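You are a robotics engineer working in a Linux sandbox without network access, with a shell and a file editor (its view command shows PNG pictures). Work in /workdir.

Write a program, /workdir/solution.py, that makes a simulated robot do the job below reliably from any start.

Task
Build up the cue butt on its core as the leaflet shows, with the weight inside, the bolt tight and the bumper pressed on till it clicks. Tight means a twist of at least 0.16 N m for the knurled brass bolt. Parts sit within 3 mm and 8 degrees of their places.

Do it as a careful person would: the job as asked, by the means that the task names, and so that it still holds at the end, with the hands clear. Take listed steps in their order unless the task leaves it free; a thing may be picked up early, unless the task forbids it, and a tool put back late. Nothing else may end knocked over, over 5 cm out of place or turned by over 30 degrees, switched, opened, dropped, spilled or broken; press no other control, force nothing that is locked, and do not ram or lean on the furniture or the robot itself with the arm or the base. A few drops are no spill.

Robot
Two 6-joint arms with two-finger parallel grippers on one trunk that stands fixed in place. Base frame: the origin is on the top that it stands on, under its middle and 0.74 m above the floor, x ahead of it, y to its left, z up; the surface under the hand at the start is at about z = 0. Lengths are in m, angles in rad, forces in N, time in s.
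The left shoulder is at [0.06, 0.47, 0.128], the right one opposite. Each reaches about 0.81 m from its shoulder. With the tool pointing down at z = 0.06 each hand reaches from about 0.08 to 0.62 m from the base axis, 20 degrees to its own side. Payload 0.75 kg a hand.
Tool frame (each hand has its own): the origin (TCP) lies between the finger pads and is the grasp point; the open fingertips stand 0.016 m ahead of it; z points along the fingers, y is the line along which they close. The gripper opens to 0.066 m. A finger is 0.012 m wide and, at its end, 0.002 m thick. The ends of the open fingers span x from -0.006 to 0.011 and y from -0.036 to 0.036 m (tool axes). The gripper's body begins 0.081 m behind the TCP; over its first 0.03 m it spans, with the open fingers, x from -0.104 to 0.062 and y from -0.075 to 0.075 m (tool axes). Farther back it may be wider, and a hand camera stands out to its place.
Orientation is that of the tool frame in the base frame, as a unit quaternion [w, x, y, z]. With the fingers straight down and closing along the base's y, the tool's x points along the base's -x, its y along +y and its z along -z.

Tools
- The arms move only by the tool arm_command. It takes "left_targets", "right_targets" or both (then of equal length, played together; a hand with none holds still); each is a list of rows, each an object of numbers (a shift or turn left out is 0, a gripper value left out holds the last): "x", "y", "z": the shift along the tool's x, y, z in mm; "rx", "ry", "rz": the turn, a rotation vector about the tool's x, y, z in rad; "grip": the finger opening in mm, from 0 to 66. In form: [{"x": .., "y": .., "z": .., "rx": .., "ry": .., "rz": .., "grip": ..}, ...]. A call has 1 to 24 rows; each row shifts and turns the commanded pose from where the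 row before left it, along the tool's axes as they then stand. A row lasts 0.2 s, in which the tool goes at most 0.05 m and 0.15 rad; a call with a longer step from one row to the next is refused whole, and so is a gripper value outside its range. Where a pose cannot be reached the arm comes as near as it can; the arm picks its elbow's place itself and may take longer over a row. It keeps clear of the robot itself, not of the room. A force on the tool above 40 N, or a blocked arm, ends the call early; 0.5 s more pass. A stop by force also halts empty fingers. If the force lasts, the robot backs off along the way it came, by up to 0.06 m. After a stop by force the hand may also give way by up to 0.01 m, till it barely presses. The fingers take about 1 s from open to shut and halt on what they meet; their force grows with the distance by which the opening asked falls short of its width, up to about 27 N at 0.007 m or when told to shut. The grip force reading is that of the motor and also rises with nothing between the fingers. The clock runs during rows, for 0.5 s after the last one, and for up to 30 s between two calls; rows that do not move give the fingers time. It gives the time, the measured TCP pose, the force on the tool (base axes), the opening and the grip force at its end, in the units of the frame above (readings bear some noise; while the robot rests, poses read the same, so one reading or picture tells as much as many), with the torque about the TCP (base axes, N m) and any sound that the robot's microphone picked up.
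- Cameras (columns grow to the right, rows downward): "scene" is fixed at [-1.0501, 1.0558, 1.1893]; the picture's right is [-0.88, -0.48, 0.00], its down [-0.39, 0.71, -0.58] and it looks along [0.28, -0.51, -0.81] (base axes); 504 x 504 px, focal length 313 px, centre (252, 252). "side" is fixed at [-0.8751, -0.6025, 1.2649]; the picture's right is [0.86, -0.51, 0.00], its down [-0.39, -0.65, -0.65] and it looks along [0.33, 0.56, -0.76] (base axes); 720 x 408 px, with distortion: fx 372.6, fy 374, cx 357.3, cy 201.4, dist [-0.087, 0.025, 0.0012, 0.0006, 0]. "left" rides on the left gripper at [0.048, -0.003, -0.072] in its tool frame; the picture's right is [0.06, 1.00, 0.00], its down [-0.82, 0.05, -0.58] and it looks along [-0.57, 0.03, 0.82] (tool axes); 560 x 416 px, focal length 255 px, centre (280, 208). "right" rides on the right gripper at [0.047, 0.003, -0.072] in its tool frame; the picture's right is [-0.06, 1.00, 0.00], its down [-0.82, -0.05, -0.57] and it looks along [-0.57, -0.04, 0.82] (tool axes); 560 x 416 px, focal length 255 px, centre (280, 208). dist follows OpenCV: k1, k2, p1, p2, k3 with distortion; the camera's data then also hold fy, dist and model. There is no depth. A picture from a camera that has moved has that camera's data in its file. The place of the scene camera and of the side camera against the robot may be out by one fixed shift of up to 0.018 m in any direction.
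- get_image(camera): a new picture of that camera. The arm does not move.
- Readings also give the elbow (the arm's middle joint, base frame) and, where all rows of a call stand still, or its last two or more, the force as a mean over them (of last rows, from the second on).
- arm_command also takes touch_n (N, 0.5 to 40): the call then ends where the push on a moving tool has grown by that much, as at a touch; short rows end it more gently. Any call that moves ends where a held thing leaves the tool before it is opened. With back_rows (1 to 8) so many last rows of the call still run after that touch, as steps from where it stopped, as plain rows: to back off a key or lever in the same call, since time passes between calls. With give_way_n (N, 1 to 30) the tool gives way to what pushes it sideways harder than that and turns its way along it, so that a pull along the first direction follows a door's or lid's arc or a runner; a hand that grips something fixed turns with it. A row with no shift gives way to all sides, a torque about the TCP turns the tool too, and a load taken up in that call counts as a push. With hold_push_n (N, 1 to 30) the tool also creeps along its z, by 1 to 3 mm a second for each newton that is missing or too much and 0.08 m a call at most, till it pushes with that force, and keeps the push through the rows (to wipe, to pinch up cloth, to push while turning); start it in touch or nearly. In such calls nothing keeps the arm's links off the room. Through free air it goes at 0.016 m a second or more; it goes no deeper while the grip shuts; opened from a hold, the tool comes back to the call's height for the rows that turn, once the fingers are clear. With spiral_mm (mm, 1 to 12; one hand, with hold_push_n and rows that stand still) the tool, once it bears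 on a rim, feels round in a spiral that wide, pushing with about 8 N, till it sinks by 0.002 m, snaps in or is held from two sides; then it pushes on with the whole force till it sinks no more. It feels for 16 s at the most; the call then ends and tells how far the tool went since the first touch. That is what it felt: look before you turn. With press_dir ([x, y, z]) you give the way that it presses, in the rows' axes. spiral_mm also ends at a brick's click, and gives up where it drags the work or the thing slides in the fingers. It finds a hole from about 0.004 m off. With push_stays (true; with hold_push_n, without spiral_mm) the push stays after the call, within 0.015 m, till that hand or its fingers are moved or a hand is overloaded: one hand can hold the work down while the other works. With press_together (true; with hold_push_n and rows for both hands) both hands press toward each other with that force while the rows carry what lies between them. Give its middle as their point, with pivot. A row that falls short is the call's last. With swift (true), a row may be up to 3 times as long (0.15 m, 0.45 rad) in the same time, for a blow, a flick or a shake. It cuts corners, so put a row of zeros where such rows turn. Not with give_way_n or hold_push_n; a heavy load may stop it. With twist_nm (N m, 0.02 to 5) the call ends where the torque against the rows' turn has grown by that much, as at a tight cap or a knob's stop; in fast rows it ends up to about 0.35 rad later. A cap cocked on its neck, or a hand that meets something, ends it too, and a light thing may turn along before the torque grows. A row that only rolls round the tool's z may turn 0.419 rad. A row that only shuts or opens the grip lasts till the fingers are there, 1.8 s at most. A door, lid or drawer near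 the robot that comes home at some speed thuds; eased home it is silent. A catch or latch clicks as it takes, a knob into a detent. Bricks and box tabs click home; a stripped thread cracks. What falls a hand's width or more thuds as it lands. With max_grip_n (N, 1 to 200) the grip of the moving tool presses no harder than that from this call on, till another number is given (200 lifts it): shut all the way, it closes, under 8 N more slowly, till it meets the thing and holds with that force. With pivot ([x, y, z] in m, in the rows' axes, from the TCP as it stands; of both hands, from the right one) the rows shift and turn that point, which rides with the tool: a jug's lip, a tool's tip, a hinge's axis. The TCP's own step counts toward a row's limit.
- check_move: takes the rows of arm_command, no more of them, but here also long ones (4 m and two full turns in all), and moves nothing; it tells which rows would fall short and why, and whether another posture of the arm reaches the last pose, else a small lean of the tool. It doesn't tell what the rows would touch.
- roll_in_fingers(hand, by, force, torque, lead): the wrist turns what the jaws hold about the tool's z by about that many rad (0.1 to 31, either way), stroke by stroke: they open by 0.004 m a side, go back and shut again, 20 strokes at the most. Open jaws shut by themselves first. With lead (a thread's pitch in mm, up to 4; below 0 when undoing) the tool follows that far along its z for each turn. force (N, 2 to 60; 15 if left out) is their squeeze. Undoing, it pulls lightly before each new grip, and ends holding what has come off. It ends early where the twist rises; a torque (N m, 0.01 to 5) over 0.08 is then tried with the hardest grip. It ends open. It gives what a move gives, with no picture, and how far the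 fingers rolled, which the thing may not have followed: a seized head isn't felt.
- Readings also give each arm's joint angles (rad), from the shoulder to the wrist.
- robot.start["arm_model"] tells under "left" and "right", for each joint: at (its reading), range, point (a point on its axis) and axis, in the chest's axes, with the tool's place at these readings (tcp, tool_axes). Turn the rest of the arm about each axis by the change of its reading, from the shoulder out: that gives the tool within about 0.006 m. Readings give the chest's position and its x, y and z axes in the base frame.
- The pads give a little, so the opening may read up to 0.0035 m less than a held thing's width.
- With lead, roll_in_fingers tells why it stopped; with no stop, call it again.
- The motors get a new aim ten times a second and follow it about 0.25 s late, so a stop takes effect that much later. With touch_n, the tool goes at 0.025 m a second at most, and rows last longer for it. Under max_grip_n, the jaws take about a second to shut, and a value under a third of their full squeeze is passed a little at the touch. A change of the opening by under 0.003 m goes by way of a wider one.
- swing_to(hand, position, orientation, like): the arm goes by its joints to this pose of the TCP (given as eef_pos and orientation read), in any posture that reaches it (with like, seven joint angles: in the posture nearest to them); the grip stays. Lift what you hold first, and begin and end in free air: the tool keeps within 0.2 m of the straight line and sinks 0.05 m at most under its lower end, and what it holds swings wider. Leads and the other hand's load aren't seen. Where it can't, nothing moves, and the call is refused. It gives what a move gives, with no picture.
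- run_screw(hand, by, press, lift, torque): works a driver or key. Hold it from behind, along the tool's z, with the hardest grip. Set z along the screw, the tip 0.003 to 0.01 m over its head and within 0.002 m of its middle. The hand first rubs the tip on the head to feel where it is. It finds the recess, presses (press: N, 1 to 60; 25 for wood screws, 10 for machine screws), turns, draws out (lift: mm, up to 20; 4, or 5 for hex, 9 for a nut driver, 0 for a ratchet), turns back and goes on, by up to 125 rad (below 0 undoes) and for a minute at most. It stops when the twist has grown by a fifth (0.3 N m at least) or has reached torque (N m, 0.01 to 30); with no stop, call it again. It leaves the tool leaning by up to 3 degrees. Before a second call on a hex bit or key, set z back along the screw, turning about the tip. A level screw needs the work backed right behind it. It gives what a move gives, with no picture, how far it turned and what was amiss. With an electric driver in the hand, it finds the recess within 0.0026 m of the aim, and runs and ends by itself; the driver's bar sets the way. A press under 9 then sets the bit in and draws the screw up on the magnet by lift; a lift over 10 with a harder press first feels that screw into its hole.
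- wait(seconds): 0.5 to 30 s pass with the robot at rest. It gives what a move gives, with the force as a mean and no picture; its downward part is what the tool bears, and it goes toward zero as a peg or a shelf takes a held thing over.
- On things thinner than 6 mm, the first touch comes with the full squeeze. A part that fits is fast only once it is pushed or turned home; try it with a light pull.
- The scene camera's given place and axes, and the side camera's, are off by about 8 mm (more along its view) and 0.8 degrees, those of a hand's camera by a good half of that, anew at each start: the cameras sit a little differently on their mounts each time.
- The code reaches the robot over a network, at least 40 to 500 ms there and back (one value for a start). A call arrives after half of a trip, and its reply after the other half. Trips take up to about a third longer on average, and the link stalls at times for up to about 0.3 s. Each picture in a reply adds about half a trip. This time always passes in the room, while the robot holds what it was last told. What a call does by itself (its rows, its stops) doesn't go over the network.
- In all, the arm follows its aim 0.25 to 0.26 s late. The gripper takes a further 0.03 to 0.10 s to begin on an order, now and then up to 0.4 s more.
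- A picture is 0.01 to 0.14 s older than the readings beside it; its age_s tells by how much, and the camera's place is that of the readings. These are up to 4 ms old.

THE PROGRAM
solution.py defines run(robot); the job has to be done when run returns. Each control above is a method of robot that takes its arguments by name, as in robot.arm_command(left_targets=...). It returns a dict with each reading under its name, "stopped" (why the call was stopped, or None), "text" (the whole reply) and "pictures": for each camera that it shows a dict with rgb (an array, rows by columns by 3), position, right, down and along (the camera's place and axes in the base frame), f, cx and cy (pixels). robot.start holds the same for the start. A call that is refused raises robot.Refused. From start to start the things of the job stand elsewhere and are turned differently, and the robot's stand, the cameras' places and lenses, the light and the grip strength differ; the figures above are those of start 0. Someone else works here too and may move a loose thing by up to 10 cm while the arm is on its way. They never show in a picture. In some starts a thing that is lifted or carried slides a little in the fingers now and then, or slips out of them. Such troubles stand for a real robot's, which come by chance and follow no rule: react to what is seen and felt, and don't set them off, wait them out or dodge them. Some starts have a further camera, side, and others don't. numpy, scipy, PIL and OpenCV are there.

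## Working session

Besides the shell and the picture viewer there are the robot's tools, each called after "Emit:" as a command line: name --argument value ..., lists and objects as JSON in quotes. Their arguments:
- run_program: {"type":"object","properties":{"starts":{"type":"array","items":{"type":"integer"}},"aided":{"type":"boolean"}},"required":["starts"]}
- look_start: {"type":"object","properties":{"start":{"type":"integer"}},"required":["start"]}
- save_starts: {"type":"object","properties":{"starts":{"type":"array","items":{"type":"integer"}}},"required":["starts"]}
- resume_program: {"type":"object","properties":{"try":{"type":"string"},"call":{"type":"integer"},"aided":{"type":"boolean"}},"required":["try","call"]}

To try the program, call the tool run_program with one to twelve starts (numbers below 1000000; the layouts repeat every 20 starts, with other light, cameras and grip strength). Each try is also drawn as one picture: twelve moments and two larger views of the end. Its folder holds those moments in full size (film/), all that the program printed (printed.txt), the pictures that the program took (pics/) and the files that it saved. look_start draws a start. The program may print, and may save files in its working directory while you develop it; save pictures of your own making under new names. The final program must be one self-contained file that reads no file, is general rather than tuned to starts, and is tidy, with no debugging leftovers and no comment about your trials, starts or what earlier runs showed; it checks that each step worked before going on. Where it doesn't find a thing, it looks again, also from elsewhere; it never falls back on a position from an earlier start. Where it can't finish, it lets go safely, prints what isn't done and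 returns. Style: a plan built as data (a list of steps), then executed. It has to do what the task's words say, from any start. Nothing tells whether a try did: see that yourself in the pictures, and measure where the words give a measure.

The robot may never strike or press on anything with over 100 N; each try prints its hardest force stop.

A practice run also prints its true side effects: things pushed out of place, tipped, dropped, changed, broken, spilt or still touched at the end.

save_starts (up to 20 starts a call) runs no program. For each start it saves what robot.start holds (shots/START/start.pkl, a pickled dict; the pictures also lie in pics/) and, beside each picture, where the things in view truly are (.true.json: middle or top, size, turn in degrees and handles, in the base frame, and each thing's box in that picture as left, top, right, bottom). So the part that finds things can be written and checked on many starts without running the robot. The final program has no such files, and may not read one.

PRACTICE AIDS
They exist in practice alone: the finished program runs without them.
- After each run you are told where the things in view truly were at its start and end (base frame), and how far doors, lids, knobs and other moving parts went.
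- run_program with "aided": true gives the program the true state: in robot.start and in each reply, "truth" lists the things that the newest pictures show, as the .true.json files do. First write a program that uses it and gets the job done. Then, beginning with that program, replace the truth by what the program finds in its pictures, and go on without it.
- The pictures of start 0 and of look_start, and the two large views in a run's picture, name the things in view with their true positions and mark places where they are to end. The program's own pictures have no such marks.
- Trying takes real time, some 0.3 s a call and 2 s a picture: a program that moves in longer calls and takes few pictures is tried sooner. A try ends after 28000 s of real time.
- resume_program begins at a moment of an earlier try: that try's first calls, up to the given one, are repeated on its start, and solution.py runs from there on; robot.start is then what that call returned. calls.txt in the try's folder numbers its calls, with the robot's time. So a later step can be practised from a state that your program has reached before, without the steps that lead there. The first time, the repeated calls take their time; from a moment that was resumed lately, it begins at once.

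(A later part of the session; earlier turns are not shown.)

```bash
cd /workdir; cat src/85_grasp.py src/88_scout.py
```

```text
# ------------------------------------------------------------------------------ choosing a grasp

PAD, TIP = 2.5 * MM, 16 * MM  # x of the pads' middle and z of the fingertips
TURNS = np.arange(24) * np.pi / 12
LEANS = DEG * np.array([0, -10, 10, -20, 20, -30, 30, -40, 40, -52, 52, -62, 62, -75, 75, -90, 90])
LEANS = np.r_[LEANS, np.pi - LEANS[:11]]
HOVER = 55 * MM
# How high above its foot each kind of thing is gripped, and how far past that the fingertips reach.
GRIPS = {
    "black ring": (2.5 * MM, 5.5 * MM),
    "checked ring": (4 * MM, 6 * MM),
    "red ring": (2.5 * MM, 5.5 * MM),
    "sleeve": (36 * MM, 12 * MM),
    "cap": (13 * MM, 9 * MM),
    "weight": (32 * MM, 8 * MM),
    "bolt": (20.5 * MM, 5.5 * MM),
    "bumper": (11 * MM, 8 * MM),
}


@dataclass(frozen=True, eq=False)
class Grasp:
    """A way to have a thing in a hand at some place, and how easy that is: the more the better."""

    ease: float
    arm: Arm = None
    pose: np.ndarray = None
    opening: float = None
    way: np.ndarray = None  # the direction in which the hand comes in


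NO_GRASP = Grasp(-np.inf)


def easiest(grasps):
    return max(grasps, key=lambda grasp: grasp.ease, default=NO_GRASP)


def in_fingers(thing, lean):
    """The thing in the frame of a hand that holds it with this lean against its axis."""
    height, past = GRIPS[thing.kind]
    axis = downward(0, lean)[2]
    return thing.at(Place(np.array([PAD, 0, TIP - past]) - height * axis, axis))


def hand_poses(held, place):
    """Poses that bring a held thing to a place, one for each turn about its axis."""
    own = frame(axes_along(held.place.axis), held.place.foot)
    return frame(axes_along(place.axis) @ about(2, TURNS), place.foot) @ inverse(own)


def aligned(pose, held, place):
    """The pose nearest to this one that brings a held thing to a place."""
    axis = pose[:3, :3] @ held.place.axis
    axes = rotation(unit(np.cross(axis, place.axis)) * angle_between(axis, place.axis)) @ pose[:3, :3]
    return frame(axes, place.foot - axes @ held.place.foot)


def ease_of(scene, arm, runs, width, skip):
    """How easily the arm goes through each run of poses; minus infinity where it cannot."""
    q = arm.joints_for(runs)
    room = arm.room(q).min(axis=1)
    ease = np.minimum(room, 0.25) * 4 + 3 * np.minimum(np.nan_to_num(q[..., 1]).min(axis=1) + 0.2, 0)
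    able = (room > 0.03) & (np.ptp(q, axis=1).max(axis=1) < 1)
    clear = np.zeros(len(runs))
    if able.any():
        clear[able] = scene.clearance(arm, q[able].reshape(-1, 6), width, None, skip, True).reshape(able.sum(), -1).min(axis=1)
    return np.where(clear > 0.5 * MM, ease + 1.5 * np.log(np.clip(clear / (12 * MM), 0.01, 1)), -np.inf)


def depth_lost(scene, poses, width):
    """How far each pose has to be drawn back to keep the fingertips off the ground."""
    tips = apply(poses, np.vstack([finger_points(width)[:24], finger_points(width + 12 * MM)[:12]]))
    return np.maximum(scene.ground(tips) + 0.5 * MM - tips[..., 2], 0).max(axis=-1) / np.maximum(-poses[..., 2, 2], 0.01)


def grasp_on_bench(scene, arm, thing, lean):
    """The easiest way to take a thing up from where it is, or to put it down there, with this lean."""
    width, past = 2 * thing.shape.radius, GRIPS[thing.kind][1]
    poses = hand_poses(in_fingers(thing, lean), thing.place)
    lost = depth_lost(scene, poses, width)
    poses, lost = backed(poses, lost)[lost < past], lost[lost < past]
    steep = unit(poses[:, :3, 1] * poses[:, 2:3, 1] - Z)  # as nearly straight down as the fingers allow
    grasps = []
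    for ways, gap, cost in ((poses[:, :3, 2], 7 * MM, 0), (poses[:, :3, 2], 3.5 * MM, 1), (steep, 4 * MM, 1.2)):
        runs = np.stack([shifted(poses, shift) for shift in (0, -0.4 * HOVER * ways, -HOVER * ways, 0.03 * Z)], axis=1)
        ease = ease_of(scene, arm, runs, width + 2 * gap, [thing]) - cost - 2 * (lost / past) ** 2
        grasps += [Grasp(value, arm, pose, width + 2 * gap, way) for value, pose, way in zip(ease, poses, ways)]
    return easiest(grasps)


def grasp_at_core(scene, arm, held, depth):
    """The easiest way to bring a held thing over the top of the work and this far down."""
    holder = scene.holder
    poses = hand_poses(held, holder.place.raised(holder.shape.height))
    runs = np.stack([shifted(poses, rise * Z) for rise in (-depth, -depth / 2, 0, 0.03)], axis=1)
    opening = 2 * held.shape.radius + 10 * MM
    return easiest(Grasp(ease, arm, pose, opening) for ease, pose in zip(ease_of(scene, arm, runs, opening, [holder]), poses))


def lean_cost(lean):
    return 1.2 * abs(lean)


def direct_grasp(scene, thing, depth):
    """The easiest grasp of a thing with which the same hand can then bring it to the core."""
    grasps = []
    for arm in scene.arms:
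        for lean in LEANS:
            grasp = grasp_on_bench(scene, arm, thing, lean)
            if grasp.ease > -np.inf:
                onward = grasp_at_core(scene, arm, in_fingers(thing, lean), depth)
                grasps.append(replace(grasp, ease=grasp.ease + onward.ease - lean_cost(lean)))
    return easiest(grasps)


def free_spots(scene, skip=()):
    """A few places on the table, apart from each other and from everything else."""
    cells = BENCH[::6, ::6].reshape(-1, 3)
    cells = cells[(cells[:, 0] > 0.05) & (cells[:, 0] < 0.42) & (np.abs(cells[:, 1]) < 0.41)]
    round_them = cells[:, None] + 0.04 * Z + np.array([0, 0.04, 0.08])[:, None, None, None] * heading(TURNS[::3])
    room = np.minimum(scene.distance(round_them, skip, False), 0.03).mean(axis=(0, 2))
    room *= (scene.distance(cells + 0.02 * Z, skip, False) > 0.035) & (np.abs(scene.board_distance(cells)) > 0.035)
    spots = []
    while room.max() > 0 and len(spots) < 8:
        spots.append(cells[room.argmax()])
        room[length(cells - spots[-1]) < 0.09] = 0
    return [spot + Z * scene.ground(spot) for spot in spots]


def resting(thing, spot, axis):
    """The thing just over a spot on the ground."""
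    thing = thing.at(Place(spot, axis))
    return thing.shifted((spot - thing.middle) * [1, 1, 0] + Z * (spot[2] + 1 * MM - thing.skin(16)[:, 2].min()))


def relay(scene, thing, depth):
    """For a thing that cannot go straight to the core: a grasp, and where to put it down for a better one.

    That is upright if it can be, else on its side, else still upside down but with more room about it.
    """
    picks = [(lean, grasp_on_bench(scene, arm, thing, lean)) for arm in scene.arms for lean in LEANS]
    picks = [(lean, grasp) for lean, grasp in picks if grasp.ease > -np.inf]
    for axes in ([Z], heading(TURNS[::2]), [-Z]):
        options = []
        for there in (resting(thing, spot, axis) for spot in free_spots(scene, [thing]) for axis in axes):
            ways = [(grasp.ease + grasp_on_bench(scene, grasp.arm, there, lean).ease, grasp) for lean, grasp in picks]
            options.append((*max(ways, key=lambda way: way[0], default=(-np.inf, None)), there))
        for ease, grasp, there in sorted(options, key=lambda option: -option[0])[:8]:
            if ease > -np.inf and (there.place.tilt > 3 or direct_grasp(scene, there, depth).ease > -np.inf):
                return grasp, there
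    raise Setback(f"the {thing.kind} cannot be reached where it is")


def grasp_to_put_down(scene, arm, there):
    """The easiest way to bring the load to a place on the bench."""
    poses = hand_poses(arm.load, there.place)
    poses = shifted(poses, Z * (depth_lost(scene, poses, arm.width) * -poses[:, 2, 2])[:, None])
    runs = np.stack([poses, backed(poses, HOVER), shifted(poses, 0.03 * Z)], axis=1)
    opening = 2 * there.shape.radius + 10 * MM
    return easiest(Grasp(ease, arm, pose, opening) for ease, pose in zip(ease_of(scene, arm, runs, opening, []), poses))


# -------------------------------------------------------------------------------- looking about

# Where a hand looks from to survey the bench: x, y to its own side, its yaw and its lean.
SURVEY = [
    (0.36, 0.42, 0, 0),
    (0.33, 0.20, 0, 0),
    (0.20, 0.18, 0, 0),
    (0.08, 0.18, 0, 0),
    (-0.03, 0.20, -90, 0),
    (0.22, 0.10, -90, 0),
    (0.30, 0.28, -90, 0),
    (0.36, 0.42, -90, 0),
    (0.30, 0.20, -150, 0),
    (0.25, 0.15, -40, -28),
    (0.25, 0.25, 30, 14),
]
SIGHT = about(1, -22 * DEG) @ Z  # a line of sight, in the tool's axes, that passes clear of the fingers


def vantages(scene, arm, point, distance, slant, earlier, skip):
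    """Poses for a look at a point, rated by their ease, a clear line of sight, its slant and its novelty."""
    axes = downward(TURNS, DEG * np.array([[0], [-15], [15], [-30], [30], [-45], [45]])).reshape(-1, 3, 3)
    sights = axes @ SIGHT
    poses = frame(axes, point - distance * sights - axes @ arm.mount[:3, 3])
    poses = shifted(poses, sights * np.minimum(poses[:, 2, 3] - 0.095, 0)[:, None] / -sights[:, 2:])
    rating = ease_of(scene, arm, poses[:, None], OPEN, ()) - 2 * np.abs(angle_between(sights, -Z) - slant)
    rating -= 0.6 * angle_between(axes[..., 2], -Z) + 0.4 * np.nan_to_num(np.abs(arm.joints_for(poses) - arm.joints).max(axis=1))
    lines = point - sights[:, None] * np.arange(0.03, distance, 0.015)[:, None]
    rating += 150 * np.minimum(scene.distance(lines, skip, False).min(axis=1), 0.02)
    for view in earlier:
        rating += 4 * np.minimum(angle_between(sights, point - view.eye), 35 * DEG)
    return [Grasp(value, arm, pose, OPEN) for value, pose in zip(rating, poses)]


def sightings(scene, view, pose):
    """Two poses close to this one from which the camera sees the top of the work past the load."""
    arm, holder = view.arm, scene.holder
    top = holder.place.point(holder.shape.height)
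    points = np.vstack([top + 14 * MM * heading(TURNS[::2]), top - 15 * MM * Z + 18 * MM * heading(TURNS[::4])])
    shifts = MM * np.mgrid[-48:49:8, -48:49:8, 16:47:15].reshape(3, -1).T
    camera = pose @ arm.mount
    shown = sample(view.clear, view.project(points - shifts[:, None], camera)).mean(axis=1)
    rating = 8 * shown - 25 * length(shifts) + ease_of(scene, arm, shifted(pose, shifts)[:, None], arm.width, ())
    sights = top - camera[:3, 3] - shifts
    pairs = rating + rating[:, None] + 12 * np.minimum(angle_between(sights, sights[:, None]), 16 * DEG)
    if pairs.max() == -np.inf:
        raise Setback("there is no place to look at the core from")
    return shifted(pose, shifts[list(np.unravel_index(pairs.argmax(), pairs.shape))])


class Scout:
    """Looks about with the hands' cameras and keeps the scene up to date."""

    def __init__(self, scene, parts):
        self.scene = scene
        self.wanted = list(parts)  # those that are not yet fitted
        self.last_seen = {}  # where things were that have since been lost
        self.surveys = 0

    @property
    def missing(self):
        return sorted({kind for kind in self.wanted if self.wanted.count(kind) > len(self.scene.find(kind))})

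    def lose(self, thing):
        self.scene.things = self.scene.others(thing)
        self.last_seen[thing.kind] = thing.middle * [1, 1, 0]

    def survey(self):
        """Calibrate the arms and find what is on the bench; each further survey looks from other places."""
        scene, views = self.scene, []
        aside = 0.02 * min(self.surveys, 1) * heading(2.4 * self.surveys)
        self.surveys += 1
        for arm in scene.arms:
            arm.anchor()
        for arm in scene.arms:
            for x, y, yaw, lean in SURVEY:
                pose = frame(downward(yaw * DEG * arm.sign, lean * DEG), aside + [x, y * arm.sign, PARKED[2]])
                if arm.room(arm.joints_for(pose)) > -0.1:
                    scene.travel(arm, pose, grip=OPEN)
                    views.append(arm.look())
            if not any(calibrate_mount(view) for view in views if view.arm is arm):
                raise Setback(f"the {arm.side} fingers were not made out")
        scene.furnish(calibrate(scene.arms, views), find_leaflet(views))
        scene.things = [find_holder(scene, views)]
        for ring in BOARD_RINGS:
            ring = ring.moved(scene.board)
            near = best_views(views, ring.middle, scene.things)
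            if near and merit(fit(ring, near, STANDING, scene.things), near, scene.things) > 0.4:
                scene.things.append(ring)
        note("survey", scene.board[:2, 3] / MM, len(scene.things), truly(scene.holder))  #dbg
        self.take_stock(views, [])

    def look_at(self, point, distance=0.17, slant=25 * DEG, earlier=(), skip=()):
        options = [vantages(self.scene, arm, point, distance, slant, earlier, skip) for arm in self.scene.arms]
        best = easiest(option for some in options for option in some if not option.arm.load)
        if best.ease == -np.inf:
            raise Setback("a place could not be looked at")
        self.scene.travel(best.arm, best.pose, grip=OPEN)
        return best.arm.look()

    def examine(self, guess):
        """Take two close looks at something, and add it to the scene if it proves to be a part."""
        scene, views = self.scene, []
        for _ in range(2):
            tag("examine", guess.kind)  #dbg
            views.append(self.look_at(guess.middle, earlier=views))
        thing, worth = identify(scene, guess.middle, sorted(set(self.wanted)), views, 0.012)
        note("examined", guess.kind, guess.middle / MM, thing.kind, worth, thing.place.tilt / DEG, truly(thing))  #dbg
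        if worth > 0.4:
            scene.things.append(thing)

    def take_stock(self, views, dismissed):
        """Look into what the views show that might be a missing part, the likeliest first."""
        scene, doubtful = self.scene, []

        def unknown(point):
            return scene.distance(point[None], ground=False)[0] > 4 * MM and all(length(point - d) > 0.012 for d in dismissed)

        for spot in odd_spots(scene, views):
            near = best_views(views, spot, scene.things, 4)
            if self.missing and near and unknown(spot):
                guess, worth = identify(scene, spot, self.missing, near)
                note("spot", spot / MM, guess.kind, worth)  #dbg
                if worth > 0.5 and unknown(guess.middle):
                    dismissed.append(guess.middle)
                    self.examine(guess)
                elif worth > 0.2:
                    doubtful.append((worth, guess))
        for _, guess in sorted(doubtful, key=lambda entry: -entry[0])[:4]:
            if guess.kind in self.missing and unknown(guess.middle):
                dismissed.append(guess.middle)
                self.examine(guess)

    def search(self, kind):
        """Look over the bench, outward from where a part was last seen, till it is found."""
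        scene, views, dismissed = self.scene, [], []
        start = self.last_seen.get(kind, scene.board[:3, 3])
        looks = 2.0 * (scene.distance(BENCH + 0.01 * Z, ground=False) < 0.005)
        while kind in self.missing:
            if looks.min() >= 2 or len(views) > 35:
                raise Setback(f"the {kind} was not found")
            for _ in range(3):
                point = BENCH[np.unravel_index((length(BENCH - start) + (looks >= 2)).argmin(), looks.shape)]
                looks += length(BENCH - point) < 0.04
                with suppress(Setback):
                    tag("search", kind)  #dbg
                    view = self.look_at(point + 0.01 * Z, 0.3, earlier=views[-1:])
                    shown = np.float32(bare_ground(scene, view, scene.things) > 0)
                    looks += sample(shown, view.project(BENCH + 0.01 * Z)) * (length(BENCH - view.eye) < 0.42)
                    views.append(view)
            if views:
                self.take_stock(views[-9:], dismissed)

    def search_for_holder(self, holder):
        """Look from high up for a holder that is no longer where it was."""
        views = []
        for _ in range(4):
            views.append(self.look_at(holder.place.foot, 0.42, earlier=views))
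        self.scene.things.append(find_holder(self.scene, views, holder.shape))
```

```bash
cd /workdir; cat src/90_job.py; cat dev/*.py
```

```text
# -------------------------------------------------------------------------------------- the job

PITCH = 1.5 * MM  # of the bolt's thread
TIGHT = 0.16  # N m
STROKE = 2.6  # how far the wrist rolls to either side of its middle


class Job:
    """The steps of the job.  Each can be taken up again after a setback, from where things then stand."""

    def __init__(self, robot, parts):
        self.scene = Scene([Arm(robot, side) for side in ("left", "right")])
        self.scout = Scout(self.scene, parts)
        self.seat = SEAT  # the top of the stack
        self.tip = CORE_END  # what the next part has to meet
        self.lost_holder = None
        self.entered = False  # the part in hand has been seen to go on or into the core
        self.left_at_core = False  # it has left the fingers there

    # ---- getting a part into a hand

    def take(self, kind, depth):
        """Have a part in a hand, gripped so that it can go this far down at the core."""
        scene = self.scene
        for arm in scene.arms:
            if arm.load and grasp_at_core(scene, arm, arm.load, depth).ease > -np.inf:
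                return arm
            if arm.load:
                self.put_aside(arm)
        for _ in range(4):
            self.scout.search(kind)
            options = [(direct_grasp(scene, thing, depth), thing) for thing in scene.find(kind)]
            grasp, thing = max(options, key=lambda option: option[0].ease)
            if grasp.ease > -np.inf:
                self.pick(thing, grasp)
                return grasp.arm
            grasp, there = relay(scene, thing, depth)
            note("RELAY", there.middle / MM, there.place.axis)  #dbg
            self.pick(thing, grasp)
            self.put_down(grasp_to_put_down(scene, grasp.arm, there))
        raise Setback(f"the {kind} could not be turned the right way up")

    def pick(self, thing, grasp):
        arm, scene, pose = grasp.arm, self.scene, grasp.pose
        held, views, blockers = thing.moved(inverse(pose)), [], scene.others(thing)
        note("pick", thing.kind, arm.side, grasp.ease, pose[:3, 2], grasp.opening / MM)  #dbg
        scene.travel(arm, shifted(pose, -HOVER * grasp.way), grip=grasp.opening)
        found = thing
        for distance in (HOVER / 2, 0):
            tag("pick", thing.kind)  #dbg
            views.append(arm.look())
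            found = locate(found, views, 8 * MM, leeway((5, 5, 3), 0.5 if thing.place.tilt < 0.05 else 5), blockers)
            note("hover", (found.middle - thing.middle) / MM, agreement(found, views[-1], blockers), merit(found, views[-1:], blockers), truly(found))  #dbg
            if merit(found, views[-1:], blockers) < 0.25:
                self.scout.lose(thing)
                raise Setback(f"the {thing.kind} is no longer where it was")
            pose = aligned(pose, held, found.place)
            if distance:
                arm.settle(shifted(pose, -distance * grasp.way), grasp.way, within=1 * MM)
        arm.slide(pose, 0.04)
        self.scout.lose(thing)
        note("at", (inverse(pose) @ arm.pose)[:3, 3] / MM)  #dbg
        if not arm.close_on(thing):
            raise Setback(f"the fingers missed the {thing.kind}")
        note("shut", (inverse(pose) @ arm.pose)[:3, 3] / MM, arm.width / MM, arm.reply[arm.side + "_gripper_force"])  #dbg
        held = found.moved(inverse(arm.pose))
        arm.load = arm.grasped = held.shifted(-Y * held.middle[1])
        arm.slide(shifted(arm.pose, 0.03 * Z), 0.04)

    def put_down(self, grasp):
        arm = grasp.arm
        if grasp.ease == -np.inf:
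            raise Setback("there is no place to put the part down")
        self.scene.travel(arm, shifted(grasp.pose, 0.03 * Z))
        arm.slide(grasp.pose, 0.025)
        self.scout.lose(arm.load.moved(arm.pose))
        arm.load = None
        arm.grip(grasp.opening)
        arm.slide(backed(arm.pose, HOVER))

    def put_aside(self, arm):
        """Put the load down on a free spot, upright if that can be."""
        spots = free_spots(self.scene)
        for axes in ([Z], heading(TURNS[::2]), [-Z]):
            grasp = easiest(grasp_to_put_down(self.scene, arm, resting(arm.load, s, axis)) for s in spots for axis in axes)
            if grasp.ease > -np.inf:
                break
        self.put_down(grasp)

    # ---- getting it onto the core

    def measure_holder(self, views):
        """Find the holder anew in these views, and keep the scene true to that."""
        holder = self.scene.holder
        found = locate(holder, views, 0.02, leeway((5, 5, 2), 0.3))
        note("holder", (found.middle - holder.middle) / MM, *[agreement(found, view) for view in views])  #dbg
        if max(agreement(found, view)[0] for view in views) < 0.25:
            self.scout.lose(holder)
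            self.lost_holder = holder
            raise Setback("the holder is no longer where it was")
        holder.place = Place(np.r_[found.place.foot[:2], holder.place.foot[2]])
        return found

    def measure_top(self, views):
        """Where the top of the work is; each stage looks at less of it, and more exactly."""
        holder = self.measure_holder(views)
        height = holder.shape.height
        upper = replace(holder, shape=replace(holder.shape, lowest=height - 0.03))
        upper = locate(upper, views, 5 * MM, leeway((2, 2, 3), 0.05))
        tip = fit(replace(upper, shape=self.tip), views, leeway(1, 0.05), (), (2, 1.5, 1.5))
        note("top", (upper.middle - holder.middle) / MM, *[agreement(upper, view) for view in views], (tip.place.foot - upper.place.foot) / MM, *[agreement(tip, view) for view in views], truly(holder.at(tip.place)))  #dbg
        if max(agreement(upper, view)[0] for view in views) < 0.3:
            raise Setback("the top of the core was not made out")
        return Place(tip.place.point(height))

    def enter(self, kind, depth):
        """Bring a part over the core and a first few millimetres down; the arm and its pose level with the top."""
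        scene, arm = self.scene, self.take(kind, depth)
        tag("held", kind)  #dbg
        views = [arm.look()]
        measure_load(views[0])
        pose = grasp_at_core(scene, arm, arm.load, depth).pose
        for sighting in sightings(scene, views[0], pose):
            scene.travel(arm, sighting)
            tag("core", kind)  #dbg
            views.append(arm.look())
            measure_load(views[-1])
        top = self.measure_top(views[1:])
        arm.slide(shifted(aligned(pose, arm.load, top), 12 * MM * Z))
        for _ in range(3):
            pose = aligned(pose, arm.load, top)
            arm.settle(shifted(pose, 4 * MM * Z), -Z, arm.load.place.foot, 0.4 * MM)
            tag("over", kind)  #dbg
            held = measure_load(arm.look())
            note("over", (held.place.foot - top.foot) / MM, held.place.tilt / DEG, rel_truth(kind))  #dbg
            if length((held.place.foot - top.foot)[:2]) < 1 * MM and held.place.tilt < 4 * DEG:
                break
        arm.slide(shifted(pose, -10 * MM * Z), 0.025, learn=0)
        tag("in", kind)  #dbg
        view = arm.look()
        held = measure_load(view, [scene.holder])
        note("in", (held.place.foot - top.foot) / MM, held.place.tilt / DEG, rel_truth(kind))  #dbg
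        above = (held.place.foot - top.foot)[2]
        if above > -3.5 * MM and kind != "bolt":
            sight = held.place.foot - view.eye
            arm.grasped = held.shifted(-sight * np.clip(above, -3 * MM, 3 * MM) / min(sight[2], -0.05)).moved(inverse(view.hand))
            raise Setback(f"the {kind} met the edge of the core")
        self.entered = True
        return arm, pose

    def lower(self, arm, pose, most):
        """Go down from a pose as far as there is room for the hand, and this far at most."""
        scene, depths = self.scene, np.arange(0, most + 1e-6, 1 * MM)
        q = arm.joints_for(shifted(pose, -depths[:, None] * Z))
        q, free = np.nan_to_num(q), arm.room(q) > 0
        free &= scene.clearance(arm, q) > 2 * MM
        free &= scene.clearance(arm, q, arm.width + 10 * MM) > 1 * MM
        depth = depths[max(np.cumprod(free).sum() - 1, 0)]
        if depth > 12 * MM:
            arm.slide(shifted(pose, -depth * Z), 0.03, learn=0)
        note("lowered", depth / MM, most / MM, (arm.pose - pose)[:3, 3] / MM)  #dbg

    def let_go(self, arm):
        arm.load, self.left_at_core = None, True
        arm.grip(arm.width + 11 * MM)
        self.rise(arm)

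    def rise(self, arm):
        """Straight up, clear of the work."""
        holder, up = self.lost_holder or next(iter(self.scene.find("holder")), None), 0.03
        if holder and length((arm.pose[:3, 3] - holder.middle)[:2]) < 0.04:
            below = 2 * arm.load.shape.height / 3 if arm.load else 0
            up = max(holder.place.point(holder.shape.height)[2] + 0.03 + below - arm.pose[2, 3], 0.02)
        if arm.pose[2, 3] < PARKED[2] - 0.04:
            count = int(up / 0.015) + 1
            arm.send([shifted(arm.aim, Z * up * k / count) for k in range(1, count + 1)])

    def find_on_core(self, kind, lowest):
        """Look at the work from the side: where on its axis the part seems to be, and how sure that is."""
        holder = self.scene.holder
        tag("check", kind)  #dbg
        view = self.scout.look_at(holder.place.point(lowest + SHAPES[kind].height), 0.18, 45 * DEG, skip=[holder])
        holder = self.measure_holder([view])
        found = []
        for height in np.arange(lowest - 2 * MM, holder.shape.height + 3 * MM, 2 * MM):
            part = fit(Thing(kind, holder.place.raised(height)), [view], leeway((1, 1, 0.7), 0.5), [holder], (3, 2, 1.5))
            found.append((merit(part, [view], [holder]), (part.place.foot - holder.place.foot)[2], part))
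        note("scan", kind, *["%.0f:%.2f" % ((h - lowest) / MM, m) for m, h, _ in found[:5] + sorted(found[5:], key=lambda f: -f[0])[:2]], rel_truth(kind))  #dbg
        return found

    def confirm(self, kind, home, hidden=False):
        """Check that a part has come to rest at its height on the core; if not, it is a loose part again."""
        found = self.find_on_core(kind, max(home, CORE_HEIGHT - 0.03) if hidden else home)
        at_home = max([worth for worth, height, _ in found if abs(height - home) < 3 * MM], default=0)
        worth, _, part = max((entry for entry in found if entry[1] > home + 5 * MM), key=lambda e: e[0], default=(0, 0, None))
        stuck = worth > max(at_home + 0.15, 0.5)
        entered, self.entered, self.left_at_core = self.entered, False, False
        if stuck:
            self.scene.things.append(part)
            raise Setback(f"the {kind} has stuck on its way")
        if at_home < 0.4 and not entered:
            raise Setback(f"the {kind} is not on the core")
        self.scout.wanted.remove(kind)

    # ---- the steps

    def survey(self, _):
        self.scout.survey()

    def thread(self, kind):
        """Slide a ring, the sleeve or the cap down the core onto the stack."""
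        travel = CORE_HEIGHT - self.seat
        if not self.left_at_core:
            arm, pose = self.enter(kind, min(travel - 5 * MM, 0.06))
            self.lower(arm, pose, travel - 2.5 * MM)
            self.let_go(arm)
        self.confirm(kind, self.seat)
        self.seat += SHAPES[kind].height
        stack = turned((RING_RADIUS / MM, SEAT / MM, self.seat / MM))
        self.scene.holder.shape = SHAPES["holder"].joined(stack)

    def sink(self, kind):
        """Lower the weight into the core's bore."""
        if not self.left_at_core:
            arm, pose = self.enter(kind, 15 * MM)
            self.lower(arm, pose, SHAPES[kind].height)
            self.let_go(arm)
        self.confirm(kind, CORE_HEIGHT - 55 * MM, hidden=True)

    def stand(self, kind):
        """Stand the bolt in the mouth of its thread."""
        if not self.left_at_core:
            self.let_go(self.enter(kind, 6 * MM)[0])
        self.entered = False
        self.confirm(kind, CORE_HEIGHT - 3 * MM)

    def tighten(self, kind):
        """Screw the bolt down, stroke by stroke, till the twist that it takes shows that it is tight."""
        scene, holder = self.scene, self.scene.holder
        bolt = Thing(kind, holder.place.raised(CORE_HEIGHT - 6 * MM))
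        held = bolt.at(Place(Z * (TIP + BOLT_SHANK + 3.5 * MM), -Z))  # on the axis of the wrist's roll
        opening, grasps = 2 * bolt.shape.radius + 12 * MM, []
        for arm in scene.arms:
            pose = aligned(frame(downward(0), 0 * Z), held, bolt.place)
            pose = pose @ frame(about(2, np.nan_to_num(-STROKE + arm.offset[5] - arm.joints_for(pose)[5])), 0 * Z)
            runs = np.array([[pose, backed(pose, 0.03)]])
            grasps.append(Grasp(ease_of(scene, arm, runs, opening, [holder])[0], arm, pose))
        grasp = easiest(grasps)
        if grasp.ease == -np.inf:
            raise Setback("neither hand can stand upright over the bolt")
        arm, idle = grasp.arm, []
        scene.travel(arm, backed(grasp.pose, 0.03), grip=opening)
        for _ in range(16):
            arm.roll(0.15)
            idle.append(arm.twist)
            tag("stroke", kind)  #dbg
            view = arm.look()
            bolt = locate(bolt, [view], 6 * MM, leeway((2, 2, 4), 0.3))
            if agreement(bolt, view)[0] < 0.25:
                raise Setback("the bolt's head was not made out")
            cap = fit(replace(bolt, shape=turned((RING_RADIUS / MM, 0, 8), rims=[])).shifted(Z * (holder.place.foot[2] + self.seat - 8 * MM - bolt.place.foot[2])), [view], leeway((1, 1, 3), 0.3), [bolt])  #dbg
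            gap = bolt.place.foot[2] + BOLT_SHANK - holder.place.foot[2] - self.seat
            pose = aligned(arm.pose, held, Place(bolt.place.foot))
            off = (inverse(arm.pose) @ pose)[:3, 3]
            note("stroke gap", gap / MM, (bolt.place.foot[2] + BOLT_SHANK - cap.place.foot[2]) / MM - 8, agreement(bolt, view), "off", off / MM, "idle", arm.twist, rel_truth(kind))  #dbg
            if length(off[:2]) > 1.5 * MM or abs(off[2]) > 2.5 * MM:
                arm.slide(backed(arm.pose, max(15 * MM - off[2], 1 * MM)))
                arm.settle(backed(pose, 12 * MM), -Z)
                arm.slide(pose, 0.03)
            holder.place = Place(np.r_[bolt.place.foot[:2], holder.place.foot[2]])
            tight = arm.close_on(bolt) and self.turn(arm, np.median(idle), gap)
            arm.grip(opening)
            if tight:
                self.tip = SHAPES[kind].raised(self.seat - BOLT_SHANK)
                self.tip = replace(self.tip, lowest=self.seat + 1 * MM)
                holder.shape = holder.shape.joined(self.tip)
                self.rise(arm)
                return
            arm.roll(-STROKE - arm.read_joints[5])
        raise Setback("the bolt does not come tight")

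    def turn(self, arm, idle, gap):
        """One stroke, in shorter and shorter turns as the bolt gets home; True once it is tight."""
        twists = [0.0]
        while arm.read_joints[5] < STROKE - 0.1:
            angle = 0.12 if twists[-1] > 0.7 * TIGHT else 0.28 if gap < 4 * MM else 0.72
< truncated lines 289-547 >
...  a=Arm(robot,'left'); rng=np.random.default_rng(0)
    T=frame(downward(-70*DEG),[.22,.08,.26])
    r=robot.swing_to(hand='left',position=[float(v) for v in T[:3,3]],orientation=quat(T)); a.note(r); a.aim=T; print(r['text'][:600])
    q0=a.solve(T)
    def go(qs,tag):
        robot.tag=(tag,np.array(qs)); a.send(list(a.links(np.array(qs))[2]))
    def wait(s): robot.tag=('wait',s); robot.wait(seconds=s)
    B=JOINT_FRICTION
    wait(2)
    for sg in (1,-1,1):
        base=q0+sg*.03
        go([base],'ramp'); wait(.5); wait(.5); wait(2)
        for k in range(1,5):
            go([base+sg*k*.002]*2,'step')
        wait(2)
        for k in range(1,9):
            go([base+sg*(.008-k*.003)]*2,'back')
    for t in range(8):
        go([q0+rng.choice([-1,1],6)*.025]*2,'away')
        n=(10,20)[t%2]
        go([q0+B*2*(1-k/n)*(-1)**(k//(1+t%2)) for k in range(n+1)],'dither%d'%n); wait(1)
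    p=robot.get_image(camera='left')['pictures']['left']; print({k:repr(list(v) if k in('position','right') else v) for k,v in p.items() if k!='rgb'})
class View:
    def __init__(s,a,p): pass
def quat(T):
    x,y,z,w=Rotation.from_matrix(T[:3,:3]).as_quat(); return [float(v) for v in (w,x,y,z)]
def run(robot):
    np.set_printoptions(precision=2,suppress=True)
    a=Arm(robot,'left'); rng=np.random.default_rng(0)
    T=frame(downward(-70*DEG),[.22,.08,.26])
    r=robot.swing_to(hand='left',position=[float(v) for v in T[:3,3]],orientation=quat(T)); a.note(r); a.aim=T
    q0=a.solve(T)
    def go(qs,tag):
        robot.tag=(tag,np.array(qs)); a.send(list(a.links(np.array(qs))[2]))
    for name,back,use,prof in [('all',[.015,-.04,-.03,.015,.015,0],[1,0,0,0,1,0],[1,1,0,0,0,0]),('allslow',[.015,-.04,-.03,.015,.015,0],[1,0,0,0,1,0],[1,1,.6,.3,.1,0,0,0]),('wrist',[0,0,0,.018,.018,0],[0,0,0,1,1,0],[1,1,0,0,0,0]),('wristbig',[0,0,0,.035,.035,0],[0,0,0,1,1,0],[1,1,0,0,0,0]),('waistpitch',[.018,0,0,0,-.025,0],[1,0,0,0,1,0],[1,1,0,0,0,0])]:
        E=[];W=[]
        for t in range(10):
            q=q0+rng.uniform(-.004,.004,6)*use
            go([q+np.array(back)*s for s in prof],name); E.append((a.read_pose-a.links(q)[2])[:3,3]/MM)
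            if t%3==0: a.note(robot.wait(seconds=1.5)); W.append((a.read_pose-a.links(q)[2])[:3,3]/MM-E[-1])
        E=np.array(E); print(name,'sd',E[1:].std(0),'diff',np.diff(E[1:],axis=0).std(0),'first',E[0]-E[1:].mean(0),'creep',np.abs(W).mean(0))
def run(robot):
    np.set_printoptions(precision=1,suppress=True)
    arms=[Arm(robot,s) for s in('left','right')]; sc=truth_scene(arms,robot.start['truth']); rng=np.random.default_rng(1)
    for a in arms:
        a.anchor(); sc.travel(a,frame(downward(0),[.3,.45*a.sign,.3]))
    for a in arms:
        E=[]; n=0
        while n<36:
            tgt=apply(sc.board,np.array([-.02,.16*a.sign,.01])+rng.uniform(-.04,.04,3)*[1,1,0])
            R=downward(rng.uniform(-np.pi,np.pi),rng.uniform(-.6,.4)); d=rng.uniform(.08,.24)
            T=frame(R,tgt-R@np.array([0.01,0,d])); q=a.joints_for(T)
            if a.room(q)<.05 or q[1]<-.3 or sc.clearance(a,q[None])[0]<.035: continue
            try: sc.travel(a,T)
            except Setback as e: print(e); continue
            n+=1; E.append((a.pose-T)[:3,3]/MM); robot.tag=('rand',n); a.look()
            if n%12==0:
                S=[]
                for k in range(6):
                    b=rng.choice([-1,1],6)*.03; a.follow([q+b,q+b,q]); robot.tag=('same',n,b); a.look(); S.append(length((a.pose-T)[:3,3])/MM)
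                m=robot.n; a.settle(T,T[:3,2]); print(np.array(S),'settle',robot.n-m,(inverse(T)@a.pose)[:3,3]/MM)
        print(a.side,'rms',np.sqrt(np.mean(np.square(E),0)),a.lag*1e3)
        sc.travel(a,frame(downward(0),[.3,.45*a.sign,.3]))
def run(robot):
    job=Job(robot); job.survey()
    ts=truth_scene(job.arms,all_truth()); D=job.scene.board@inverse(ts.board)
    job.scene.things+=[t.moved(D) for t in ts.things if t.kind!='holder']
    dump(job,'s0')
    for i,k in enumerate(['black ring','checked ring','black ring','sleeve','black ring','checked ring','black ring','red ring','cap']):
        job.thread(k); dump(job,f's{i+1}')
        note('TRUTH',*[(o['name'][:5],*[str(round(c*1000)) for c in o['centre']],o['tilt']) for o in robot.truth if o['name'] in KIND and length(np.subtract(o['centre'],job.holder.middle)[:2])<.04])
def run(robot):
    job=restore(robot,'/workdir/runs/010_start12/s9.pkl'); sc=job.scene; H=job.holder.shape.height
    foot=lambda arm: note('foot',(apply(arm.pose,arm.load.place.foot)-job.holder.place.point(H))/MM)
    arm=job.take('weight',.02); grasp,pose=job.bring_over_core(arm,.02)
    job.lower(arm,shifted(pose,-10*MM*Z)); robot.tag=('w in',); arm.look(); foot(arm)
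    job.lower(arm,shifted(pose,-19*MM*Z)); arm.look(); foot(arm)
    job.let_go(arm,grasp.opening,job.holder.place.foot[2]+H); note(extra(arm)); arm.grip(.04)
    arm.slide(shifted(arm.pose,-.045*arm.pose[:3,0]-0.01*Z)); robot.tag=('w after',); arm.look(); near_core(job)
    dump(job,'s10')
    arm=job.take('bolt',.012); grasp,pose=job.bring_over_core(arm,.012)
    job.lower(arm,shifted(pose,-8*MM*Z),8); robot.tag=('b in',); arm.look(); near_core(job); foot(arm)
    job.let_go(arm,grasp.opening,job.holder.place.foot[2]+H+.02); robot.tag=('b free',); arm.look(); near_core(job)
    bolt=Thing('bolt',job.holder.place.raised(H-.003))
    g=easiest(grasp_on_bench(sc,a,bolt,0) for a in job.arms); note(g.arm.side,g.ease); arm=g.arm
    job.make_way(arm); sc.travel(arm,backed(g.pose,.04),grip=g.opening); v=arm.look(); b=fit(bolt,[v],leeway((2,2,2),1)); note((b.middle-bolt.middle)/MM)
    pose=shifted(g.pose,b.middle-bolt.middle); arm.settle(backed(pose,.015),-Z); arm.slide(pose); arm.look()
    dump(job,'s10b')
    for k in range(8):
        r=robot.roll_in_fingers(hand=arm.side,by=6.28,force=15,torque=.2,lead=1.5); arm.note(r); note(extra(arm),arm.pose[:3,3]/MM,r['time_s'],r['stopped'])
        robot.tag=('roll',k); arm.look(); near_core(job)
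        if 'twist' in extra(arm) or r['stopped']: break
    dump(job,'s11')
def run(robot):
    job=restore(robot,'/workdir/runs/010_start2/s0.pkl'); sc=job.scene; rng=np.random.default_rng(0)
    todo=[(k,sc.find(k)[0]) for k in('holder','weight','sleeve','cap','red ring','checked ring','black ring','bumper','bolt')]
    for k,t in todo:
        tgt=t.place.point(.16) if k=='holder' else t.middle
        a=min(job.arms,key=lambda a:length(a.shoulder-tgt)); job.make_way(a); a.grip(OPEN); Ts=[]
        for _ in range(3000):
            R=downward(rng.uniform(-np.pi,np.pi),rng.choice([rng.uniform(-1.2,-.45),rng.uniform(-.45,.6)]))
            T=frame(R,tgt-R@np.array([rng.uniform(0,.03),rng.uniform(-.01,.01),rng.uniform(.02,.06)])); q=a.joints_for(T)
            if a.room(q)>.08 and q[1]>-.3 and sc.clearance(a,q[None])[0]>.012: Ts.append((q[5]+q[3],T))
            if len(Ts)==(20 if k=='holder' else 12): break
        for _,T in sorted(Ts,key=lambda e:e[0]):
            try: sc.travel(a,T)
            except Setback as e: note(e); continue
            robot.tag=('round',k); a.look()
        note(k,len(Ts))
    for a in job.arms: job.park(a)
import time, pickle, numpy as np
from scipy.spatial.transform import Rotation as Rot
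def q2R(q): return Rot.from_quat([q[1],q[2],q[3],q[0]]).as_matrix()
def R2q(R):
    x,y,z,w=Rot.from_matrix(R).as_quat(); return [float(w),float(x),float(y),float(z)]
def rv(v): return Rot.from_rotvec(v).as_matrix()
def lg(R): return Rot.from_matrix(R).as_rotvec()
DOWN=np.diag([-1.,1,-1])
def ori(yaw=0,tilt=0,roll=0): return rv([0,0,yaw])@DOWN@rv([0,tilt,0])@rv([roll,0,0])
class X:
    def __init__(s,robot):
        s.r=robot; s.last=robot.start; s.log=[]
        s.C={h:s.pose(h) for h in ('left','right')}
        s.log.append(dict(kind='start',res={k:v for k,v in robot.start.items() if k!='pictures'}))
    def pose(s,h): return np.array(s.last[h+'_eef_pos']),q2R(s.last[h+'_orientation'])
    def rec(s,kind,res,**k):
        s.log.append(dict(kind=kind,res=res,C={h:(c[0].copy(),c[1].copy()) for h,c in s.C.items()},**k))
    def rows(s,h,p,R,step=0.03,astep=0.12,n=None):
        p0,R0=s.C[h]; w=lg(R0.T@R); d=np.asarray(p)-p0
        n=n or max(1,int(np.ceil(max(np.linalg.norm(d)/step,np.linalg.norm(w)/astep))))
        out=[]
        for i in range(n):
            t=(R0@rv(w*i/n)).T@d/n*1000
            out.append(dict(x=t[0],y=t[1],z=t[2],rx=w[0]/n,ry=w[1]/n,rz=w[2]/n))
        return [{k:float(v) for k,v in o.items()} for o in out]
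    def go(s,h,p,R=None,grip=None,step=0.03,still=0,n=None,tag=None,**k):
        R=s.C[h][1] if R is None else R
        rows=s.rows(h,p,R,step,n=n)+[{'x':0.0}]*still
        if grip is not None: rows[0]=dict(rows[0],grip=grip)
        for i in range(0,len(rows),24):
            s.last=s.r.arm_command(**{h+'_targets':rows[i:i+24]},**k)
        s.C[h]=(np.array(p,float),R); s.rec('go',s.last,hand=h,tag=tag)
        if s.last['stopped']: print('STOP',s.last['stopped'])
        return s.last
    def grip(s,h,g,**k):
        s.last=s.r.arm_command(**{h+'_targets':[{'grip':g}]},**k); s.rec('grip',s.last,hand=h); return s.last
    def wait(s,t):
        s.last=s.r.wait(seconds=t); s.rec('wait',s.last); return s.last
    def pic(s,c,tag=None):
        r=s.r.get_image(camera=c); s.rec('pic',r,cam=c,last=s.last,tag=tag); return r['pictures'][c]
    def save(s): pickle.dump(s.log,open('log.pkl','wb'))
    def truth(s,name):
        return [o for o in s.last['truth'] if name in o['name']]
LIM=np.array([[-3.05,3.05],[-1.815,1.22],[0.035,3.1],[-3.05,3.05],[-1.83,2.199],[-3.05,3.05]])
def ik(h,p,R):
    sh=np.array([0.06,0.47 if h=='left' else -0.47,0.128]); w=np.asarray(p)-0.2*R[:,2]-sh
    q0=np.arctan2(w[1],w[0]); r=np.hypot(w[0],w[1]); d=np.hypot(r,w[2]); L1=np.hypot(.3,.06); L2=.3
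    c=(d*d-L1*L1-L2*L2)/(2*L1*L2)
    if abs(c)>1: return None
    e=np.arccos(c); a=np.arctan2(r,w[2])-np.arctan2(L2*np.sin(e),L1+L2*c); off=np.arctan2(.06,.3)
    M=(rv([0,0,q0])@rv([0,a+e,0])).T@R
    q=np.array([q0,a-off,e+off,np.arctan2(M[1,2],M[0,2]),np.arccos(M[2,2]),np.arctan2(M[2,1],-M[2,0])])
    return q
def ok(h,p,R):
    q=ik(h,p,R); return q is not None and (q>LIM[:,0]+.03).all() and (q<LIM[:,1]-.03).all()
def fk(h,q,full=False):
    sh=np.array([0.06,0.47 if h=='left' else -0.47,0.128]); off=np.arctan2(.06,.3)
    A=rv([0,0,q[0]]); el=sh+A@rv([0,q[1]+off,0])@[0,0,np.hypot(.3,.06)]; F=A@rv([0,q[1]+q[2],0]); w=el+F@[0,0,.3]
    G=F@rv([0,0,q[3]]); R=G@rv([0,q[4],0])@rv([0,0,q[5]]); p=w+R@[0,0,.2]
    if full: return p,R,[sh,sh,el,w,w,w],[A[:,2],A[:,1],A[:,1],F[:,2],G[:,1],R[:,2]]
    return p,R


# ---- development wrapper ----
import pickle as _pk, time as _tm, traceback as _tb
class _Rec:
    def __init__(s, robot):
        s._r = robot; s.start = robot.start; s.Refused = robot.Refused
        s.log = [dict(kind='start', res=robot.start)]; s.tag = None; s.n = 0; s.t = 0
    def __getattr__(s, name):
        def call(**k):
            res = getattr(s._r, name)(**k); s.n += 1; s.t = res.get('time_s', s.t)
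            keep = {a: b for a, b in res.items() if a != 'pictures'}
            keep['pictures'] = {c: {a: b for a, b in p.items() if a != 'rgb'} for c, p in (res.get('pictures') or {}).items()}
            s.log.append(dict(kind=name, n=s.n, args=k, res=keep, tag=s.tag))
            if 'truth' in res: s.truth = res['truth']
            return res
        return call
    def save(s):
        s.log[0] = dict(kind='start', res={**s.start, 'pictures': {c: {a: b for a, b in p.items() if a != 'rgb'} for c, p in s.start['pictures'].items()}})
        _pk.dump(s.log, open('log.pkl', 'wb'))
_run = run
def run(robot):
    global REC
    REC = _Rec(robot); t = _tm.time()
    try: _run(REC)
    except Exception: print(_tb.format_exc())
    finally:
        REC.save(); print('wall', round(_tm.time() - t), 'cpu', round(_tm.process_time()), 'calls', REC.n, 'sim', REC.t)
KIND={'butt core holder':'holder','black ring':'black ring','checked ring':'checked ring','red ring':'red ring','blue ring':'blue ring','brown burl sleeve':'sleeve','white butt cap':'cap','steel balance weight':'weight','knurled brass bolt':'bolt','rubber bumper':'bumper'}
def truth_scene(arms,truth):
    sc=Scene(arms)
    for o in truth:
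        c=np.array(o['centre'])
        if 'board' in o['name']: sc.board=level_frame(c[0],c[1],(o['yaw']+90)*DEG)
        elif 'leaflet' in o['name']: sc.leaflet=level_frame(c[0],c[1],(o['yaw']+90)*DEG)
        else: k=KIND[o['name']]; sc.things.append(Thing(k,Place(c-Z*SHAPES[k].height/2)))
    return sc


_NOTES=open('notes.txt','w'); RESUME=None
def note(*a):
    def f(x):
        if isinstance(x,(float,np.floating)): return '%.2f'%x
        if isinstance(x,tuple): return '('+' '.join(map(f,x))+')'
        if isinstance(x,(np.ndarray,list)): return '['+' '.join('%.1f'%v for v in np.ravel(x))+']'
        return str(x)
    print(REC.n,*map(f,a),file=_NOTES,flush=True)
def tag(*a): REC.tag=a
def _true(kind): return [o for o in getattr(REC,'truth',[]) if KIND.get(o['name'])==kind]
def truly(t):
    T=_true(t.kind)
    if not T: return ''
    m=t.place.point(SHAPES[t.kind].height/2); o=min(T,key=lambda o:length(o['centre']-m))
    return 'err[%.0f %.0f %.0f]T%d'%(*(m-o['centre'])/MM,o['tilt'])
def rel_truth(kind):
    T,H=_true(kind),_true('holder')
    if not T or not H: return ''
    c=np.array(H[0]['centre']); o=min(T,key=lambda o:length((o['centre']-c)[:2])-.05*o['centre'][2])
    return 'true[%.0f %.0f %.0f]T%d'%(*(o['centre']-c-Z*(SHAPES[kind].height/2+.0825))/MM,o['tilt'])+(' hy%d'%H[0]['yaw'] if kind=='bolt' else '')
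def _plain(x):
    if isinstance(x,Thing): return ('Thing',x.kind,x.place.foot,x.place.axis,_plain(x.shape))
    if isinstance(x,Shape): return ('Shape',x.drums,x.rims,x.hollow,x.lowest)
    if isinstance(x,list): return [_plain(y) for y in x]
    return x
def _rich(x):
    if isinstance(x,tuple) and isinstance(x[0],str) and x[0]=='Thing': return Thing(x[1],Place(x[2],x[3]),_rich(x[4]) if x[1]=='holder' or x[1] not in SHAPES else None)
    if isinstance(x,tuple) and isinstance(x[0],str) and x[0]=='Shape': return Shape(*x[1:])
    if isinstance(x,list): return [_rich(y) for y in x]
    return x
def dump(job,k):
    import pickle
    P=lambda o:{a:_plain(v) for a,v in vars(o).items() if a not in('robot','reply','scene','scout','arms')}
    pickle.dump(dict(arms=[P(a) for a in job.scene.arms],scene=P(job.scene),scout=P(job.scout),job=P(job),n=REC.n,k=k),open('s%d.pkl'%k,'wb'))
    note('==== STEP',k,PLAN[k].title,'t',REC.t)
def fill_state(job,d):
    for o,v in [*zip(job.scene.arms,d['arms']),(job.scene,d['scene']),(job.scout,d['scout']),(job,d['job'])]: vars(o).update({a:_rich(x) for a,x in v.items()})
def resume(job,robot):
    import pickle
    if not RESUME: return job,0
    d=pickle.load(open('/workdir/runs/'+RESUME+'.pkl','rb')); fill_state(job,d); REC.n=d['n']
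    for a in job.scene.arms: a.note(robot.start) if 'left_width' in robot.start else 0
    return job,d['k']
```

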